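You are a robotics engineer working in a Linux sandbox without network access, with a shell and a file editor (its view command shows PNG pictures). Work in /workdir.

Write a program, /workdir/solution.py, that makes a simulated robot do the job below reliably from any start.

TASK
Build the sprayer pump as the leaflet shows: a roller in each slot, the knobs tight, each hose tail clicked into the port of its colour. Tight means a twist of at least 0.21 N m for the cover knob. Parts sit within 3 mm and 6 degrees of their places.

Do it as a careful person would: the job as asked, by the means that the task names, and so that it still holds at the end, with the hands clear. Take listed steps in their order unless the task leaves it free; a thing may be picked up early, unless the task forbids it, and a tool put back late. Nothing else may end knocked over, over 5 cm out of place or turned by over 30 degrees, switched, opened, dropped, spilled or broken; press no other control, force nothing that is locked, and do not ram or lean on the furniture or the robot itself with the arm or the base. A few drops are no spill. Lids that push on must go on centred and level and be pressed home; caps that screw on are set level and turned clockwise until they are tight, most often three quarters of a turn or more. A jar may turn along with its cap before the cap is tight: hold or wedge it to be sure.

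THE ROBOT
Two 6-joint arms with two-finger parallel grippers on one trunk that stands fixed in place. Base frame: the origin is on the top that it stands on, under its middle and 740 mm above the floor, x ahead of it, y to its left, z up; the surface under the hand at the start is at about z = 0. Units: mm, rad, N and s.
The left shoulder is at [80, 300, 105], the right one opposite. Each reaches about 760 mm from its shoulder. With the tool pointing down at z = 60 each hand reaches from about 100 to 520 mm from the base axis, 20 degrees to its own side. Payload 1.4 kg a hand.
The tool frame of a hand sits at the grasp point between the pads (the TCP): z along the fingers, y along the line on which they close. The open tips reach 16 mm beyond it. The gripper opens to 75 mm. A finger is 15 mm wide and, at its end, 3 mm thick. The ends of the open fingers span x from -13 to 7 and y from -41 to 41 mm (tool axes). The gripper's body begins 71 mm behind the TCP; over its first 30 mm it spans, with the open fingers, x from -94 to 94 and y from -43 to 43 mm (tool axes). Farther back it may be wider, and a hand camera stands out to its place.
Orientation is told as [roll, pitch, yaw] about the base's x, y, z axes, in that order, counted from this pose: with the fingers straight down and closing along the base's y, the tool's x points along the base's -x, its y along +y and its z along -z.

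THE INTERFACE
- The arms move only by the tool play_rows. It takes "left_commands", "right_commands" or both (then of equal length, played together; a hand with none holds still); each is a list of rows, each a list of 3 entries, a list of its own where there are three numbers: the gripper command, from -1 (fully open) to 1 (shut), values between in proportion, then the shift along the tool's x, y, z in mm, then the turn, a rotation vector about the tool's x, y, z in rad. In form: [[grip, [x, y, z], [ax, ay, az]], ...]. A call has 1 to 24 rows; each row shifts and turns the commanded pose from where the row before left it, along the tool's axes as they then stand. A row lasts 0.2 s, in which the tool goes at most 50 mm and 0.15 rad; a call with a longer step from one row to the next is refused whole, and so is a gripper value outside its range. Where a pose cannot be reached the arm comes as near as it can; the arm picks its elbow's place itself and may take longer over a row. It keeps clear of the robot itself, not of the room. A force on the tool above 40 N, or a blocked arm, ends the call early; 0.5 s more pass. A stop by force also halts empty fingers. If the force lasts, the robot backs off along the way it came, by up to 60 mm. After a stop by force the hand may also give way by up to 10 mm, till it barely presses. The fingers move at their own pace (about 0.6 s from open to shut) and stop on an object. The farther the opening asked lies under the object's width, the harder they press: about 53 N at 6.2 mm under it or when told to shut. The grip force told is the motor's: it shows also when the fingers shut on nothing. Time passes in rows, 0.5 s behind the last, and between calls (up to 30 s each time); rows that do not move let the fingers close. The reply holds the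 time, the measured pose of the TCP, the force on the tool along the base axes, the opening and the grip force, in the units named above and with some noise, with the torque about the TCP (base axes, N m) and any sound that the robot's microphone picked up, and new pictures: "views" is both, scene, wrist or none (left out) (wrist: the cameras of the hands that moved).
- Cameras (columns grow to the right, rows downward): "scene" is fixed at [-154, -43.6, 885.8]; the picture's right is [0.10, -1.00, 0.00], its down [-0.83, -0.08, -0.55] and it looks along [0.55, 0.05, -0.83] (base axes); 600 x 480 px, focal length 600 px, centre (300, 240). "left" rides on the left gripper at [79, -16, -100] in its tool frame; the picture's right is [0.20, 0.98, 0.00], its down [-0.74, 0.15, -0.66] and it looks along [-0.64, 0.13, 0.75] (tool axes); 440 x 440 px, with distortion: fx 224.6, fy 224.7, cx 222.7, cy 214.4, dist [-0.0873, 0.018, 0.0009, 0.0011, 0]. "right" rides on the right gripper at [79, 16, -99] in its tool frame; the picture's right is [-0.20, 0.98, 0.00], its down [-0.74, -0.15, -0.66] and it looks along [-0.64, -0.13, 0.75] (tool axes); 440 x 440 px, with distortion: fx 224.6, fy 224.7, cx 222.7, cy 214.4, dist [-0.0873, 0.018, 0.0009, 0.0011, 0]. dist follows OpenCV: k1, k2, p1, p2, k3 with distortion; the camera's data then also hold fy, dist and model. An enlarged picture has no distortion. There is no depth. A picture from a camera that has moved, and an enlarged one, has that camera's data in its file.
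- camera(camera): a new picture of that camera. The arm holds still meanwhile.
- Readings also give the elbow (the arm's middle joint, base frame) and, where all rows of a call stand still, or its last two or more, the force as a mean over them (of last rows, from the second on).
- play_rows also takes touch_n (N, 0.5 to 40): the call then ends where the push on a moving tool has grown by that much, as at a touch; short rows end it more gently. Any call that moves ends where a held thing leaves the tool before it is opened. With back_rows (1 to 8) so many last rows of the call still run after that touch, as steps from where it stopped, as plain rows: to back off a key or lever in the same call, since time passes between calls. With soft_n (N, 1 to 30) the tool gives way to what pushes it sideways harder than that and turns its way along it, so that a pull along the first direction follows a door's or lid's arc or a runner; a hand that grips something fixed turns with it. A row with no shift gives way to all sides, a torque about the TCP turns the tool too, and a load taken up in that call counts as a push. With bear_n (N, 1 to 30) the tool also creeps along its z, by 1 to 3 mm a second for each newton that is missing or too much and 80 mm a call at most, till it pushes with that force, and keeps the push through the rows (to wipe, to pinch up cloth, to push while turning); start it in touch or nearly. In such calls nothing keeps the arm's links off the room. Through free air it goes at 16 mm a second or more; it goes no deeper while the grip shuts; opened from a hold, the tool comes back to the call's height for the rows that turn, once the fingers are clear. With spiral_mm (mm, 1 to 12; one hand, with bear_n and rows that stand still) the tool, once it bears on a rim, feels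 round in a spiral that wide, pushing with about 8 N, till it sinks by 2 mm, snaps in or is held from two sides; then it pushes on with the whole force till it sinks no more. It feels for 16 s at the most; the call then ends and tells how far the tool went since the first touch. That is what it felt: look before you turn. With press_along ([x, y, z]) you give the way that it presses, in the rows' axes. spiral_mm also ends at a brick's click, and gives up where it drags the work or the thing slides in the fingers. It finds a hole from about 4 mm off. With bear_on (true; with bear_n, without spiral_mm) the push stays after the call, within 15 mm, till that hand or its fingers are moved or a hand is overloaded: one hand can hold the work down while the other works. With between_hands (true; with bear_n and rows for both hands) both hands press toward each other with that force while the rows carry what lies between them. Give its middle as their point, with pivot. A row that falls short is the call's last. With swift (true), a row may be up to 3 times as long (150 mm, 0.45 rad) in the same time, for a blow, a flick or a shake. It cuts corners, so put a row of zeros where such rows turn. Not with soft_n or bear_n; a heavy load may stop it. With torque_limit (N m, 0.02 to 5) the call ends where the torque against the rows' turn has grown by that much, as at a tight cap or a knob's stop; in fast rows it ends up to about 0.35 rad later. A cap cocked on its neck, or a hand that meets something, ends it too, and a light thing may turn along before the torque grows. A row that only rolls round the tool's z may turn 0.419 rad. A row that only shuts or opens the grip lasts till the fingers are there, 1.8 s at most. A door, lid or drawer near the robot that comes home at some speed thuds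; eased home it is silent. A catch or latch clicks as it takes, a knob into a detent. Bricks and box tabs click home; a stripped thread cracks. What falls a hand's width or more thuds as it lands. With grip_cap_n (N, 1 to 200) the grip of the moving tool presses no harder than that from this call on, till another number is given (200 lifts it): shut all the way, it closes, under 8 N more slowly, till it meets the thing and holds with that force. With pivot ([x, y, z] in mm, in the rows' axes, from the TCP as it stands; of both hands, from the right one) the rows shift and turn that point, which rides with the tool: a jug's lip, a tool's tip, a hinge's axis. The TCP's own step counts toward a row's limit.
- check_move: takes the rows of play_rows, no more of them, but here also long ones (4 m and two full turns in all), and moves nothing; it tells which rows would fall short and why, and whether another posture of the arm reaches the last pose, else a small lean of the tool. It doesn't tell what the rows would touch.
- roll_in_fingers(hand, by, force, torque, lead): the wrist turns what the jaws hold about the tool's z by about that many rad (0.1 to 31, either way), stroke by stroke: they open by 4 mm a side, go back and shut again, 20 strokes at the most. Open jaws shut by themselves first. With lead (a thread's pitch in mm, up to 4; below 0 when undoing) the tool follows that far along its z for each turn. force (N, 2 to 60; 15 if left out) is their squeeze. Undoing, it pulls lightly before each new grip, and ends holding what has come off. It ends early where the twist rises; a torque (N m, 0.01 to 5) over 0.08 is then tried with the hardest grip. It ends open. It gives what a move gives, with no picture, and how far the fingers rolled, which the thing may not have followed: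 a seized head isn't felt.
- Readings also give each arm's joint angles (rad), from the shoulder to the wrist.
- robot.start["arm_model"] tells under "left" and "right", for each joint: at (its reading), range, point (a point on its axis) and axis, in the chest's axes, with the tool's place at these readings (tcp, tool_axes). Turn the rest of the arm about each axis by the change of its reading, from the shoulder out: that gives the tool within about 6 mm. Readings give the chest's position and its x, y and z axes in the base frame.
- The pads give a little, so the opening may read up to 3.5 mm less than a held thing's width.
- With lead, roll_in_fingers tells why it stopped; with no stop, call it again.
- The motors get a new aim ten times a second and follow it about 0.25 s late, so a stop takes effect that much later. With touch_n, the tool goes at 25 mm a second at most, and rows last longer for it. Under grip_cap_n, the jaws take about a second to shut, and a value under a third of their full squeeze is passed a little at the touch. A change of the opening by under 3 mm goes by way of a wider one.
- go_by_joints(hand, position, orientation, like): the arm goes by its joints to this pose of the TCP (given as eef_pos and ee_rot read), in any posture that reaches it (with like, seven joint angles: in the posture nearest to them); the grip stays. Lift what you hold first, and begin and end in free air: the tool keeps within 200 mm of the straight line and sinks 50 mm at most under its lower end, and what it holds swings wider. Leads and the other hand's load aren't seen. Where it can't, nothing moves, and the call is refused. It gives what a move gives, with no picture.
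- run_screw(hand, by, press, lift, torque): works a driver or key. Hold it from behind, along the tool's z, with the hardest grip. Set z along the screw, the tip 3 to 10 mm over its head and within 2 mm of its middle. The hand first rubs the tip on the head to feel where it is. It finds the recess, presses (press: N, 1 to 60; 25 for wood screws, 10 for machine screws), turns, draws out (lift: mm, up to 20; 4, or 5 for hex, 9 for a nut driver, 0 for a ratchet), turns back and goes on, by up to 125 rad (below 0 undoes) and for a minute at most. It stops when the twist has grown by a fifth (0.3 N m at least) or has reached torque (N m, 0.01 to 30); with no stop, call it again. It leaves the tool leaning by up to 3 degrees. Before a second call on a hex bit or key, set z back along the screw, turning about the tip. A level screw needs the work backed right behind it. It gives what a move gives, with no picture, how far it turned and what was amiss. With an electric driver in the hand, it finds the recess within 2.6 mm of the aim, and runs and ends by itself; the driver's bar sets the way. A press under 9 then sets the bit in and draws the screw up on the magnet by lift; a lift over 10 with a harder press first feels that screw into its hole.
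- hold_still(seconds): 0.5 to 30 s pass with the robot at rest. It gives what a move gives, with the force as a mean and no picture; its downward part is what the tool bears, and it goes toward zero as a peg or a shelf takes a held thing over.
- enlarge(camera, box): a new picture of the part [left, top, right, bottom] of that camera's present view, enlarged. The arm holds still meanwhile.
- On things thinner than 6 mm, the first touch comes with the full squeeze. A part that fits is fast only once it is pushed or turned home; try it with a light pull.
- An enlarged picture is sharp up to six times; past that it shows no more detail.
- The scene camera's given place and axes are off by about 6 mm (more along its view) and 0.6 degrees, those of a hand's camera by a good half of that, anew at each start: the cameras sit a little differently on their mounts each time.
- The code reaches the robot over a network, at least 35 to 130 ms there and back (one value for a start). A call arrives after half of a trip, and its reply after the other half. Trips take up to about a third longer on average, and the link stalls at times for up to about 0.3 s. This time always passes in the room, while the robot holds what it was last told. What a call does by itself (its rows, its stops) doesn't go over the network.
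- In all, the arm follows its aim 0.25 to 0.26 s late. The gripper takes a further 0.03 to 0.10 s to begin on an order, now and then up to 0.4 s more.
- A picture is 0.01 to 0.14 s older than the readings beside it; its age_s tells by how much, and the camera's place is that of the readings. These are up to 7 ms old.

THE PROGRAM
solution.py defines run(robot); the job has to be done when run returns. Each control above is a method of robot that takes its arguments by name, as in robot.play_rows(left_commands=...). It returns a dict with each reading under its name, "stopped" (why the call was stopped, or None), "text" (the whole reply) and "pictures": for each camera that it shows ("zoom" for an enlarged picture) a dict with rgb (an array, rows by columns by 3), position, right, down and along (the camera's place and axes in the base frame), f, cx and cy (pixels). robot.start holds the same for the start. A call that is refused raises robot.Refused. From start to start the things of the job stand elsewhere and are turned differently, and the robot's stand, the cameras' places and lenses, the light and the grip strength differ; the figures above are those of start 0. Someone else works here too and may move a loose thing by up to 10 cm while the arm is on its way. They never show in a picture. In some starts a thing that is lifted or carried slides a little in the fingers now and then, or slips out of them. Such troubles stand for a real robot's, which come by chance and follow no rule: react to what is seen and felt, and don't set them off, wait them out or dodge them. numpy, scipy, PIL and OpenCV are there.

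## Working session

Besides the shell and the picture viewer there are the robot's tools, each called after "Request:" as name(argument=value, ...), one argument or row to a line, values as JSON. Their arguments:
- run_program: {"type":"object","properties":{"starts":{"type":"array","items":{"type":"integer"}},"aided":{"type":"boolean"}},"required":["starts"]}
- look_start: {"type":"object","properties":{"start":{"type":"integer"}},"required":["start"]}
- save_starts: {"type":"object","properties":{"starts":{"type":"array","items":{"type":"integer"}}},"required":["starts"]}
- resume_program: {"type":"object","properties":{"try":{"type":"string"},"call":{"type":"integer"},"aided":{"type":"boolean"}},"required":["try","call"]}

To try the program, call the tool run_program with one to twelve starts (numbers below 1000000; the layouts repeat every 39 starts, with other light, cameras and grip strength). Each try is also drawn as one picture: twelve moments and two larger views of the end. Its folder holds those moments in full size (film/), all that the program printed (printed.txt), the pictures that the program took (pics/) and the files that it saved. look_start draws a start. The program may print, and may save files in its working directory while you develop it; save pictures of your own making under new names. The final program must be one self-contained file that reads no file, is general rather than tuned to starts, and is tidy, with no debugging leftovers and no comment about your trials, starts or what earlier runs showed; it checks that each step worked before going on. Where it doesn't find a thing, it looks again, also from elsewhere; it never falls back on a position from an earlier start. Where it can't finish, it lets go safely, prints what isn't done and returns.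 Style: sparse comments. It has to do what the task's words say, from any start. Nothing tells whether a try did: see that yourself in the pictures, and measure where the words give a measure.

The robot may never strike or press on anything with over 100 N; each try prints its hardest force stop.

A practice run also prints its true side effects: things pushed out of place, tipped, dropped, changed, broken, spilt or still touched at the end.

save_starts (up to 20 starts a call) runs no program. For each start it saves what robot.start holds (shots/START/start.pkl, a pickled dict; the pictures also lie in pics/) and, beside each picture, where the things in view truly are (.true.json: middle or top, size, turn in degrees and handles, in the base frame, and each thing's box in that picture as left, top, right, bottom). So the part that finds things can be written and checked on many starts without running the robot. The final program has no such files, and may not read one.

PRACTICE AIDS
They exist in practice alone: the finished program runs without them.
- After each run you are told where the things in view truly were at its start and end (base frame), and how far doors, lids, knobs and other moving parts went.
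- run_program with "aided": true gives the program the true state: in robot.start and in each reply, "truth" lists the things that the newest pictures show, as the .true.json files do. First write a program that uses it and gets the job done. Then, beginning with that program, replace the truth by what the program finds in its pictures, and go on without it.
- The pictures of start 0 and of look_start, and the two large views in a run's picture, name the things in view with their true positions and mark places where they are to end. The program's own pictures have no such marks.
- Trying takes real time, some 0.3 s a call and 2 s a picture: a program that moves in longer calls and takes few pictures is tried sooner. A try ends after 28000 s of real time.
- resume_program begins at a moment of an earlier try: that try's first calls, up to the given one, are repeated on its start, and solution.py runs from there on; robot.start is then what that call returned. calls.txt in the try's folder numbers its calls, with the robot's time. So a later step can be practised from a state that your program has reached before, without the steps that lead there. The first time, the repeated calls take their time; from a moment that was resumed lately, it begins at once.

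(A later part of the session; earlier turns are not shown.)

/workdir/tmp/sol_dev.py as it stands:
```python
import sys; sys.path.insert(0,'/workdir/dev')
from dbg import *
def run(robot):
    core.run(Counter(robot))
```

```bash
cd /workdir && cmp solution.py final_049.py && for s in 76 77 80 82; do echo "== $s"; grep go_by runs/051_start$s/calls.txt | tr '\n' ';'; echo; done; sed -n 395,560p runs/051_start76/calls.txt | awk '{printf "%s:%s:%s ", $1,$2,substr($4,1,1)} END{print ""}'; grep -l -i "force" runs/0{44,46,47,48,50}*/dbg.txt | head; grep -h -i "STOP" runs/0{44,46,47,48,50}*/dbg.txt | grep -v torque_limit | cut -c1-260 | head -20
```

```text
== 76
1 1.1 s go_by_joints;3 6.5 s go_by_joints;584 687.7 s go_by_joints;592 704.8 s go_by_joints;662 870.2 s go_by_joints;796 1136.2 s go_by_joints;922 1399.3 s go_by_joints;
== 77
1 0.9 s go_by_joints;3 6.1 s go_by_joints;631 790.1 s go_by_joints;648 815.9 s go_by_joints;779 1059.5 s go_by_joints;907 1290.4 s go_by_joints;
== 80
1 0.9 s go_by_joints;3 6.1 s go_by_joints;609 783.8 s go_by_joints;734 1030.2 s go_by_joints;856 1274.4 s go_by_joints;
== 82
1 0.9 s go_by_joints;3 4.5 s go_by_joints;577 728.2 s go_by_joints;705 970.4 s go_by_joints;839 1213.0 s go_by_joints;
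395:478.8:e 396:479.7:p 397:480.6:p 398:481.5:p 399:482.3:p 400:483.1:p 401:484.0:p 402:484.9:p 403:485.7:p 404:486.6:p 405:487.5:p 406:488.4:p 407:489.2:p 408:490.1:p 409:491.0:p 410:491.9:p 411:492.8:p 412:493.6:p 413:494.5:p 414:495.9:p 415:497.2:p 416:497.4:e 417:501.6:p 418:501.7:e 419:512.8:p 420:513.0:e 421:514.5:p 422:515.3:p 423:515.4:e 424:516.7:p 425:517.5:p 426:518.4:p 427:519.2:p 428:519.4:e 429:521.0:p 430:522.3:p 431:522.4:e 432:526.5:p 433:526.7:e 434:527.6:p 435:528.6:p 436:528.8:e 437:529.0:e 438:529.9:p 439:530.8:p 440:531.7:p 441:532.6:p 442:533.4:p 443:534.3:p 444:535.2:p 445:536.1:p 446:536.9:p 447:537.8:p 448:538.7:p 449:539.5:p 450:540.4:p 451:540.6:e 452:540.8:e 453:541.7:p 454:542.6:p 455:543.5:p 456:544.3:p 457:545.1:p 458:546.0:p 459:546.9:p 460:547.8:p 461:548.6:p 462:549.5:p 463:550.4:p 464:551.2:p 465:552.1:p 466:553.0:p 467:553.9:p 468:554.8:p 469:555.6:p 470:556.5:p 471:557.4:p 472:558.3:p 473:559.2:p 474:560.7:p 475:562.2:p 476:562.3:e 477:567.5:p 478:567.7:e 479:569.0:p 480:569.9:p 481:570.7:p 482:570.9:e 483:572.0:p 484:572.9:p 485:573.8:p 486:574.6:p 487:574.8:e 488:576.3:p 489:577.6:p 490:577.8:e 491:581.1:p 492:581.3:e 493:582.2:p 494:583.4:p 495:583.6:e 496:583.8:e 497:584.7:p 498:585.6:p 499:586.5:p 500:587.3:p 501:588.2:p 502:589.0:p 503:589.9:p 504:590.8:p 505:591.6:p 506:592.5:p 507:593.4:p 508:594.2:p 509:595.1:p 510:596.0:p 511:596.1:e 512:596.4:e 513:597.3:p 514:598.2:p 515:599.1:p 516:600.0:p 517:600.9:p 518:601.7:p 519:602.6:p 520:603.5:p 521:604.3:p 522:605.8:p 523:607.2:p 524:607.4:e 525:613.0:p 526:613.2:e 527:614.7:p 528:615.6:p 529:616.4:p 530:617.3:p 531:618.2:p 532:619.0:p 533:619.9:p 534:620.1:e 535:621.3:p 536:622.3:p 537:623.2:p 538:624.1:p 539:625.0:p 540:625.8:p 541:626.7:p 542:626.9:e 543:628.6:p 544:629.9:p 545:630.0:e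 546:635.7:p 547:638.7:p 548:638.9:e 549:640.2:p 550:641.1:p 551:642.0:p 552:642.9:p 553:644.0:p 554:644.1:e 555:644.3:e 556:645.2:p 557:646.1:p 558:647.0:p 559:647.9:p 560:648.8:p 
 625  807.5 n3  foot   1.2  53.8  74.1 lag   0.0   0.0   0.0 |   0.0  -0.0   0.0 F   0.1   0.0  -0.8 Tz 0.01 s0 -1.0 w 39.6 0.0 STOP left hand out of reach, approached as far as the arm can: row 1 (row 1: the arm can't take that pose from this posture; short b
 718 1007.8 n3  foot -48.4 -28.2  75.5 lag   0.0   0.0   0.0 |  -0.0   0.0   0.0 F   0.4  -1.3   0.2 Tz 0.02 s0 1.0 w 38.7 0.0 STOP left hand out of reach, approached as far as the arm can: row 1 (row 1: the arm can't take that pose from this posture; short by
 844 1250.0 n3  foot  46.9 -28.5  77.3 lag   0.0   0.0   0.0 |  -0.0   0.0  -0.0 F   0.2  -0.0   1.2 Tz 0.02 s0 0.2 w 39.2 0.1 STOP left hand out of reach, approached as far as the arm can: row 1 (row 1: the arm can't take that pose from this posture; short bygrep: runs/047*/dbg.txt: No such file or directory
grep: runs/047*/dbg.txt: No such file or directory
```

```bash
cd /workdir && sed -n 556,670p runs/051_start76/calls.txt | awk '{printf "%s:%s:%s ", $1,$2,substr($4,1,1)} END{print ""}'; echo; sed -n 500,612p runs/051_start80/calls.txt | awk '{printf "%s:%s:%s ", $1,$2,substr($4,1,1)} END{print ""}'; f=runs/050_start65/dbg.txt; n=$(grep -n "STEP knob 1" $f | cut -d: -f1); sed -n "$n,\$p" $f | grep -E "^ ?[0-9 ]{3,4} |RET|PLAN|ANCHOR" | sed -n 1,95p | cut -c1-200
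```

```text
556:645.2:p 557:646.1:p 558:647.0:p 559:647.9:p 560:648.8:p 561:649.6:p 562:650.5:p 563:651.4:p 564:652.2:p 565:653.1:p 566:654.0:p 567:654.9:p 568:655.8:p 569:656.9:p 570:657.7:p 571:658.6:p 572:666.3:p 573:667.8:p 574:673.1:p 575:673.3:e 576:674.6:p 577:675.4:p 578:676.3:p 579:677.2:p 580:678.2:p 581:679.7:p 582:685.8:p 583:686.5:p 584:687.7:g 585:692.9:p 586:693.0:e 587:694.0:p 588:694.9:p 589:696.6:p 590:702.7:p 591:703.5:p 592:704.8:g 593:710.0:p 594:710.1:e 595:711.2:p 596:712.0:p 597:713.5:p 598:720.4:p 599:721.9:p 600:727.3:p 601:727.5:e 602:728.5:p 603:729.4:p 604:731.0:p 605:736.8:p 606:738.3:p 607:743.6:p 608:743.8:e 609:744.9:p 610:746.3:p 611:753.6:p 612:755.1:p 613:760.5:p 614:760.6:e 615:761.7:p 616:762.5:p 617:764.0:p 618:769.7:p 619:771.2:p 620:776.5:p 621:776.7:e 622:777.8:p 623:778.6:p 624:780.1:p 625:785.4:p 626:786.9:p 627:792.2:p 628:792.4:e 629:793.4:p 630:794.8:p 631:800.5:p 632:802.0:p 633:807.3:p 634:807.5:e 635:808.5:p 636:809.4:p 637:810.2:p 638:811.7:p 639:817.7:p 640:819.2:p 641:824.5:p 642:824.7:e 643:825.7:p 644:827.2:p 645:833.3:p 646:834.8:p 647:840.1:p 648:840.3:e 649:841.3:p 650:842.2:p 651:843.0:p 652:843.9:p 653:845.4:p 654:852.3:p 655:853.8:p 656:859.4:p 657:859.6:e 658:860.6:p 659:862.0:p 660:867.9:p 661:869.3:p 662:870.2:g 663:874.7:p 664:874.9:e 665:876.1:p 666:877.2:p 667:878.7:p 668:879.6:p 669:880.4:p 670:881.3:p 

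500:566.4:p 501:566.5:e 502:567.4:p 503:568.2:p 504:568.9:p 505:569.7:p 506:570.5:p 507:571.9:p 508:576.7:p 509:578.1:p 510:582.1:p 511:582.2:e 512:583.1:p 513:583.9:p 514:585.3:p 515:589.7:p 516:591.1:p 517:595.2:p 518:595.3:e 519:596.2:p 520:597.6:p 521:602.4:p 522:603.8:p 523:607.8:p 524:607.9:e 525:608.8:p 526:610.3:p 527:615.5:p 528:616.9:p 529:621.2:p 530:621.2:e 531:622.2:p 532:623.6:p 533:628.6:p 534:630.0:p 535:634.0:p 536:634.0:e 537:635.0:p 538:636.4:p 539:642.0:p 540:643.4:p 541:647.5:p 542:647.5:e 543:648.4:p 544:649.8:p 545:655.0:p 546:656.4:p 547:660.5:p 548:660.6:e 549:661.5:p 550:662.2:p 551:663.6:p 552:668.5:p 553:669.9:p 554:673.9:p 555:674.0:e 556:674.9:p 557:676.3:p 558:680.7:p 559:682.1:p 560:686.1:p 561:686.2:e 562:687.2:p 563:688.6:p 564:693.4:p 565:694.6:p 566:698.9:p 567:699.0:e 568:700.0:p 569:701.4:p 570:706.3:p 571:707.7:p 572:711.9:p 573:712.0:e 574:712.9:p 575:714.3:p 576:719.1:p 577:720.5:p 578:724.6:p 579:724.6:e 580:725.6:p 581:726.4:p 582:727.8:p 583:732.6:p 584:734.0:p 585:738.0:p 586:738.1:e 587:739.0:p 588:740.6:p 589:746.2:p 590:747.6:p 591:751.6:p 592:751.7:e 593:752.6:p 594:754.2:p 595:759.0:p 596:760.2:p 597:764.4:p 598:764.5:e 599:765.5:p 600:766.9:p 601:771.3:p 602:772.7:p 603:776.7:p 604:776.8:e 605:777.8:p 606:779.1:p 607:781.6:p 608:783.0:p 609:783.8:g 610:785.4:p 611:785.5:e 612:786.4:p 
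PLAN knob (149.68 -79.01 38.00 yaw 0.2 lean 0.00 0.00) -> (0.00 55.00 100.30 yaw 97.5 lean 0.00 0.00) tilt 0.30 angle 2.49 cpu 6.5
 471  576.6 n15 tip  147.8 -81.1  76.8 lag  -1.7  -2.0  -1.1 |  -0.3   0.4   0.6 F   0.7   2.0   1.6 Tz 0.00 s0 1.0 w 52.9 0.0  
 473  578.3 n3  tip  147.9 -82.3  47.0 lag  -2.9  -3.2   1.1 |  -0.5   0.4   0.7 F  -0.5  -1.1   2.6 Tz 0.07 s0 1.0 w 52.9 0.0  
 474  579.1 n1  tip  150.0 -79.6  46.0 lag  -0.8  -0.5   0.1 |  -0.0   0.3   0.3 F  -1.9  -3.8  -0.5 Tz 0.07 s0 1.0 w 52.9 0.1  
 476  580.4 n2  tip  150.4 -79.9  30.7 lag  -0.7  -1.2   1.1 |  -0.1   0.4  -0.0 F   0.6   1.0   2.1 Tz 0.03 s0 1.0 w 52.9 0.0  
 477  581.3 n1  tip  151.3 -77.2  29.3 lag   0.3   1.4  -0.4 |   0.3   0.2  -0.1 F  -1.1  -1.3   1.9 Tz -0.02 s0 0.6 w 52.9 0.0  
 478  582.1 n1  tip  151.4 -77.0  29.2 lag   0.3   1.6  -0.4 |   0.4   0.2  -0.1 F  -1.1  -1.4   2.1 Tz 0.02 s0 0.6 w 52.9 0.0  
 479  583.0 n1  tip  150.9 -77.9  28.8 lag  -0.2   0.7  -0.9 |   0.2   0.2   0.0 F   1.7   4.1   0.7 Tz 0.05 s0 0.6 w 52.9 0.0  
 481  584.7 n3  tip  151.4 -78.6  28.5 lag   0.3   0.1  -1.2 |   0.1   0.1  -0.1 F   0.8   0.8   0.7 Tz 0.03 s0 0.6 w 29.2 50.9  
 482  586.0 n3  foot 152.7 -74.9  33.2 lag   2.0   3.4  -3.6 |   0.8  -0.3  -0.1 F   0.1   0.9  -3.7 Tz 0.04 s0 1.0 w 29.2 50.4  
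  RET pick None
 485  594.1 n32 foot   1.4  58.2 137.5 lag   1.4  -1.1  -1.4 |  -0.1  -0.8  -0.6 F  -0.1   5.2   2.5 Tz -0.04 s0 -1.0 w 29.2 51.1  
 487  595.6 n3  foot   1.3  56.6 108.6 lag   1.3  -0.7   0.3 |   0.7  -0.5  -0.5 F   0.0  -9.2  -3.7 Tz -0.08 s0 0.2 w 29.2 50.8  
 488  596.5 n1  foot   0.8  56.8 108.2 lag   0.9  -0.1  -0.1 |   0.1  -0.4  -0.4 F  -0.6 -10.5  -5.0 Tz -0.10 s0 0.2 w 29.2 50.4  
 489  597.6 n2  foot   0.3  56.3  97.9 lag   0.4   1.1  -0.3 |   0.3  -0.2   0.1 F  -0.7 -11.4  -5.5 Tz -0.06 s0 0.2 w 29.2 51.1  
 492  598.8 n1  foot   0.3  53.5  96.7 lag  -0.4  -1.3   1.0 |  -0.5  -0.4   0.2 F   0.3  -0.5   2.8 Tz -0.07 s0 0.2 w 29.2 50.8  
 493  599.7 n1  foot  -0.1  53.4  90.7 lag  -0.8  -1.2  -2.8 |  -0.8  -0.4   0.2 F   0.1   5.3   2.1 Tz -0.01 s0 1.0 w 29.2 50.7  
 494  600.6 n1  foot   0.2  54.2  89.5 lag  -0.5  -0.4  -1.6 |  -0.8  -0.4   0.1 F   0.6   7.5   3.7 Tz -0.03 s0 1.0 w 29.2 50.7  
 495  601.5 n1  foot   0.2  54.6  89.2 lag  -0.5  -0.1  -1.9 |  -0.7  -0.4   0.1 F   0.3   5.9   3.8 Tz -0.04 s0 1.0 w 29.2 51.0  
 496  602.4 n1  foot   0.4  55.4  89.2 lag  -0.3   0.7  -0.0 |  -0.6  -0.4   0.2 F  -0.1  -5.5  -1.5 Tz -0.03 s0 1.0 w 29.2 51.3  
 497  603.3 n1  foot   0.2  54.9  84.8 lag  -0.5   0.4  -1.8 |  -1.0  -0.3   0.2 F  -0.0   2.0   1.1 Tz -0.05 s0 1.0 w 29.2 51.6  
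 498  604.1 n1  foot   0.1  54.8  83.8 lag  -0.6   0.2  -0.4 |  -0.9  -0.3   0.3 F   0.2   7.2   5.3 Tz -0.01 s0 1.0 w 29.2 51.0  
 499  605.0 n1  foot   0.2  54.8  83.5 lag  -0.4   0.2   0.8 |  -0.8  -0.2   0.2 F  -0.4   7.2   9.3 Tz 0.05 s0 1.0 w 29.2 51.0  
 500  605.9 n1  foot   0.2  54.9  83.4 lag  -0.4   0.2   1.0 |  -0.7  -0.2   0.2 F  -0.2   8.3  10.2 Tz 0.00 s0 1.0 w 29.2 50.7  
 501  606.7 n1  foot   0.2  54.9  83.4 lag  -0.4   0.2   1.1 |  -0.7  -0.2   0.2 F  -1.0   7.5   8.9 Tz -0.02 s0 1.0 w 29.2 50.9  
 502  607.6 n1  foot   0.4  55.1  83.5 lag  -0.2   0.4   1.7 |  -0.7  -0.2   0.1 F  -1.5 -11.6  -0.3 Tz 0.04 s0 1.0 w 29.2 51.7  
 503  608.5 n1  foot   0.5  55.0  82.9 lag   0.0   0.3   3.6 |  -0.6  -0.0   0.1 F  -0.5   7.1  12.2 Tz -0.04 s0 1.0 w 29.2 50.9  
 504  609.3 n1  foot   0.5  55.0  82.9 lag   0.0   0.3   3.2 |  -0.6   0.1   0.1 F  -0.1   5.8  11.6 Tz 0.00 s0 1.0 w 29.2 50.8  
 505  610.2 n1  foot   0.5  55.0  82.9 lag   0.0   0.3   2.8 |  -0.6   0.1   0.1 F  -0.1   5.2  10.7 Tz -0.03 s0 1.0 w 29.2 50.5  
 506  611.0 n1  foot   0.5  55.0  82.9 lag   0.1   0.2   2.7 |  -0.5   0.1   0.0 F   0.5   6.5  12.0 Tz 0.04 s0 0.2 w 29.2 51.0  
 507  611.9 n1  foot   0.6  55.4  83.1 lag   0.1   0.6   2.5 |  -0.5   0.1   0.1 F  -0.1 -12.9   0.4 Tz 0.00 s0 0.2 w 29.2 50.5  
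 508  612.8 n1  foot   0.3  55.4  83.0 lag  -0.2   0.6   4.9 |  -0.5   0.1   0.0 F  -0.2  -7.0   6.9 Tz 0.00 s0 -0.2 w 29.2 51.1  
  RET lower 6.628199397065941
  RET insert 
 509  617.4 n19 foot  -0.2  55.8  81.8 lag  -0.2   0.9   3.8 |  -0.3   0.9   1.5 F   1.5  -9.3   3.4 Tz 0.11 s0 -1.0 w 29.2 50.7  {'torque_limit': 0.25}
 510  618.8 n3  foot  -0.6  56.4  79.6 lag  -0.8   1.5   1.6 |  -0.4   0.6   0.6 F   0.5   1.0   3.0 Tz 0.08 s0 -1.0 w 47.3 0.0  
 511  623.4 n19 foot   1.6  58.5  78.5 lag   0.8   3.2   0.4 |   0.3  -0.5  -1.0 F  -1.2  -5.4  -2.3 Tz -0.07 s0 1.0 w 47.3 0.1  
 513  624.6 n1  foot   2.6  59.3  81.5 lag   1.9   4.3  -2.3 |   0.5  -0.6  -0.4 F  -0.6  -7.7  -4.3 Tz -0.07 s0 1.0 w 47.3 0.0  
 514  625.5 n1  foot   1.5  54.7  81.6 lag   0.9   0.1  -2.2 |  -0.4  -0.4  -0.2 F  -0.5  11.7   2.9 Tz -0.06 s0 0.6 w 47.3 0.0  
 515  626.9 n3  foot   1.6  54.6  82.5 lag   1.0  -0.2  -1.3 |  -0.1  -0.3  -0.1 F  -0.1  -3.4   0.4 Tz 0.02 s0 -0.2 w 29.7 51.5  
  RET regrip 7.511991311679921
 516  631.9 n19 foot  -2.1  54.8  82.8 lag  -1.9   0.1  -1.0 |  -0.4   1.0   2.1 F   3.1 -10.8  -2.6 Tz 0.08 s0 -1.0 w 29.7 50.4  {'torque_limit': 0.25}
 517  633.3 n3  foot  -2.4  55.0  86.2 lag  -2.2   0.3   2.4 |  -0.3   0.9   0.7 F   1.7 -11.5  -4.6 Tz 0.02 s0 -1.0 w 46.8 0.1  
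 518  637.8 n19 foot  -0.2  56.2  84.8 lag  -0.9   1.1   1.0 |   0.2  -0.6  -1.4 F  -0.4 -11.2  -4.3 Tz -0.06 s0 1.0 w 46.8 0.1  
 520  639.1 n1  foot   0.9  53.9  83.0 lag   0.3  -0.7   0.5 |  -0.2  -0.6  -0.0 F  -0.1   2.0   2.0 Tz -0.07 s0 1.0 w 46.8 0.0  
 521  640.5 n3  foot   0.8  55.2  83.0 lag   0.3   0.4   0.5 |   0.1  -0.4   0.3 F   0.4   8.6   6.7 Tz 0.00 s0 1.0 w 29.0 50.7  
  RET regrip 6.200039214427875
 522  645.4 n19 foot  -1.1  55.5  83.1 lag  -1.0   0.8   0.6 |  -0.3   0.7   2.0 F   3.4 -10.5  -1.7 Tz 0.07 s0 -1.0 w 29.0 50.4  {'torque_limit': 0.25}
 523  646.9 n3  foot  -1.3  55.7  85.6 lag  -1.2   1.0   3.1 |  -0.2   0.7   0.6 F   1.2 -11.0  -5.0 Tz 0.09 s0 -1.0 w 47.0 0.2  
 524  651.4 n19 foot   0.0  55.5  84.2 lag  -0.6   0.5   1.7 |   0.3  -0.5  -1.5 F  -2.1  -9.4  -3.0 Tz -0.04 s0 1.0 w 47.0 0.2  
 526  652.5 n1  foot  -0.3  56.2  84.2 lag  -0.9   1.2   1.9 |   0.3  -0.4  -0.2 F  -0.2 -11.4  -4.3 Tz -0.05 s0 0.6 w 47.0 0.1  
 527  653.4 n1  foot   0.2  55.0  83.4 lag  -0.5   0.3   1.2 |  -0.2  -0.5  -0.1 F  -1.8 -11.2  -5.0 Tz -0.03 s0 1.0 w 47.0 0.1  
 528  654.8 n3  foot   0.1  54.9  83.2 lag  -0.4   0.1   1.0 |  -0.1  -0.3   0.1 F  -0.9   8.9   7.4 Tz -0.10 s0 1.0 w 28.9 51.3  
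  RET regrip 5.9151162592749955
 529  659.8 n19 foot  -0.8  55.1  82.2 lag  -0.9   0.2  -0.1 |  -0.3   0.3   1.9 F   3.4 -10.4  -0.3 Tz 0.07 s0 -1.0 w 28.9 50.9  {'torque_limit': 0.25}
 530  661.2 n3  foot  -1.5  54.0  83.5 lag  -1.7  -0.6   1.2 |  -0.5   0.2   0.4 F   0.5  -4.9  -1.4 Tz 0.05 s0 -1.0 w 47.0 0.1  
 531  665.7 n19 foot  -0.3  56.4  81.8 lag  -1.0   1.5  -0.4 |  -0.2  -0.5  -1.4 F  -1.1 -11.6  -4.8 Tz -0.06 s0 1.0 w 47.0 0.0  
 533  666.9 n1  foot  -0.5  54.5  81.2 lag  -1.1  -0.2  -0.6 |  -0.4  -0.5   0.1 F  -1.3   5.7   3.3 Tz -0.06 s0 1.0 w 47.0 0.1  
 534  668.4 n3  foot  -0.2  55.3  80.9 lag  -0.7   0.6  -0.9 |  -0.3  -0.3   0.1 F  -0.9 -10.1  -0.2 Tz -0.09 s0 1.0 w 29.3 51.3  
  RET regrip 5.4767444074612115
 535  672.9 n19 foot   0.3  55.4  80.1 lag   0.1   0.4  -1.7 |  -0.1   0.2   2.1 F   3.1  -8.3   0.0 Tz 0.08 s0 -1.0 w 29.3 51.1  {'torque_limit': 0.25}
 536  674.4 n3  foot  -0.8  53.3  82.1 lag  -1.0  -1.5   0.3 |  -0.4   0.2   0.8 F   2.3 -10.8  -4.8 Tz 0.06 s0 -1.0 w 47.3 0.1  
 537  679.0 n19 foot  -1.2  55.9  82.7 lag  -1.8   0.8   0.9 |   0.1  -0.5  -1.6 F  -1.0 -10.7  -4.0 Tz -0.05 s0 1.0 w 47.3 0.1  
 539  680.2 n1  foot  -0.7  55.3  82.7 lag  -1.4   0.6   0.9 |   0.0  -0.4  -0.3 F  -0.6 -10.8  -4.3 Tz -0.08 s0 1.0 w 47.3 0.1  
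 540  681.7 n3  foot  -1.0  55.8  83.0 lag  -1.7   1.0   1.1 |   0.0  -0.4  -0.2 F  -0.7  -4.4   0.8 Tz -0.07 s0 1.0 w 29.6 50.9  
  RET regrip 5.530631027109479
 541  686.2 n19 foot   0.9  55.7  82.1 lag   0.5   0.9   0.2 |  -0.1   0.1   2.0 F   1.6  -9.7  -0.1 Tz 0.06 s0 -1.0 w 29.6 51.0  {'torque_limit': 0.25}
 542  687.6 n3  foot  -0.3  53.8  82.5 lag  -0.7  -0.8   0.6 |  -0.3   0.1   0.4 F   1.4  -1.7  -0.3 Tz 0.07 s0 -1.0 w 47.2 0.2  
 543  692.2 n19 foot  -0.2  55.1  82.2 lag  -0.9   0.3   0.4 |  -0.0  -0.4  -1.5 F  -1.8  -8.8  -4.3 Tz -0.05 s0 1.0 w 47.2 0.1  
 545  693.3 n1  foot   0.4  55.0  81.7 lag  -0.1   0.2   0.9 |   0.0  -0.3  -0.2 F  -1.3  -7.7  -2.1 Tz -0.04 s0 1.0 w 47.2 0.0  
 546  694.8 n3  foot  -0.3  55.3  81.6 lag  -0.8   0.4   0.8 |   0.2  -0.3  -0.2 F   0.1  -4.1   1.6 Tz -0.06 s0 0.2 w 28.9 51.1  
  RET regrip 4.472409183061856
 547  699.3 n19 foot  -0.6  55.6  81.8 lag  -0.8   0.7   1.0 |  -0.0   0.1   2.1 F   2.3  -5.0  -0.2 Tz 0.11 s0 -1.0 w 28.9 51.3  {'torque_limit': 0.25}
 548  700.7 n3  foot  -0.3  54.8  81.0 lag  -0.6   0.0   0.1 |  -0.0   0.0   0.7 F   0.3   3.4   2.0 Tz 0.05 s0 -1.0 w 46.8 0.1  
 549  705.4 n19 foot  -1.1  54.8  80.5 lag  -1.5   0.1  -0.3 |  -0.2  -0.1  -0.7 F  -0.7  -4.2  -1.1 Tz -0.05 s0 1.0 w 46.8 0.1  
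 551  706.6 n1  foot  -1.4  55.0  80.5 lag  -1.8   0.1   0.3 |  -0.1  -0.2  -0.1 F  -0.3  -2.9  -0.5 Tz -0.06 s0 1.0 w 46.8 0.1  
 552  708.0 n3  foot  -1.0  55.3  80.5 lag  -1.4   0.2   0.3 |   0.0  -0.2   0.0 F  -0.6  -1.4   1.4 Tz -0.07 s0 0.6 w 29.2 51.5  
  RET regrip 3.828948528079721
 553  712.6 n19 foot   0.4  56.3  80.9 lag   0.2   1.3   0.8 |  -0.3   0.1   1.9 F   3.3 -10.4   0.2 Tz 0.11 s0 -1.0 w 29.2 51.4  {'torque_limit': 0.25}
 554  714.0 n3  foot  -0.2  55.2  80.5 lag  -0.3   0.3   0.4 |  -0.3   0.3   0.4 F  -0.3   3.2   2.9 Tz 0.02 s0 -1.0 w 47.3 0.1  
 555  718.5 n19 foot  -1.3  55.8  80.5 lag  -1.9   0.6   0.4 |  -0.0  -0.4  -1.4 F  -1.4  -1.3  -0.2 Tz -0.06 s0 1.0 w 47.3 0.1  
 557  720.0 n1  foot  -1.6  55.7  80.4 lag  -2.1   0.7   0.4 |   0.1  -0.4  -0.1 F  -1.6   2.4   2.7 Tz -0.09 s0 1.0 w 47.3 0.0  
 558  720.9 n1  foot  -0.2  52.7  76.9 lag  -0.8  -1.8  -3.0 |  -0.6  -0.4  -0.1 F  -0.8  -4.6  -2.7 Tz -0.08 s0 1.0 w 47.3 0.1  
 559  721.8 n1  foot  -0.1  56.0  82.3 lag  -0.6   1.1   2.4 |   0.0  -0.3  -0.1 F  -1.6 -10.3  -4.0 Tz -0.09 s0 1.0 w 47.3 0.0  
 560  722.6 n1  foot   1.0  53.7  81.0 lag   0.4  -1.0   1.1 |  -0.5  -0.4   0.1 F  -0.6   3.5   3.3 Tz -0.08 s0 1.0 w 47.3 0.1  
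 561  724.1 n3  foot   1.4  54.5  80.4 lag   0.9  -0.3   0.4 |  -0.3  -0.2  -0.1 F  -1.8   0.3   1.1 Tz -0.03 s0 1.0 w 29.8 50.5  
  RET regrip 3.610889707876197
 562  729.0 n19 foot  -0.8  54.5  79.5 lag  -0.6  -0.3  -0.4 |  -0.3   0.9   1.9 F   1.5   1.4   1.7 Tz 0.11 s0 -1.0 w 29.8 50.8  {'torque_limit': 0.25}
 563  730.4 n3  foot  -0.1  52.8  79.4 lag  -0.1  -1.8  -0.5 |  -0.5   0.7   0.5 F   1.0   2.3   2.1 Tz 0.07 s0 -1.0 w 47.0 0.1  
 564  734.9 n19 foot  -0.1  55.9  80.9 lag  -0.8   0.9   1.0 |  -0.1  -0.6  -1.8 F  -0.1 -10.7  -4.0 Tz -0.01 s0 1.0 w 47.0 0.1  
 566  736.0 n1  foot  -0.1  55.4  81.4 lag  -0.9   0.7   1.7 |  -0.1  -0.6  -0.5 F  -1.8 -11.2  -4.1 Tz -0.05 s0 1.0 w 47.0 0.0  
 567  737.5 n3  foot   0.1  55.1  80.6 lag  -0.6   0.3   0.8 |  -0.0  -0.4  -0.5 F  -0.9  10.6   7.7 Tz -0.06 s0 1.0 w 29.0 51.7  
  RET regrip 3.4024338223995443
 568  742.4 n19 foot  -0.1  55.9  80.4 lag  -0.3   1.1   0.7 |  -0.2   0.5   1.9 F   2.0 -10.6  -0.2 Tz 0.07 s0 -1.0 w 29.0 51.0  {'torque_limit': 0.25}
 569  743.8 n3  foot  -0.1  54.5  80.7 lag  -0.3   0.1   1.0 |  -0.5   0.5   0.1 F   0.4 -10.2  -3.2 Tz 0.06 s0 -1.0 w 47.1 0.0  
```

```bash
cd /workdir && cmp dev/core.py final_049.py && cp tmp/sol_dev.py solution.py
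```

```text
(no output)
```

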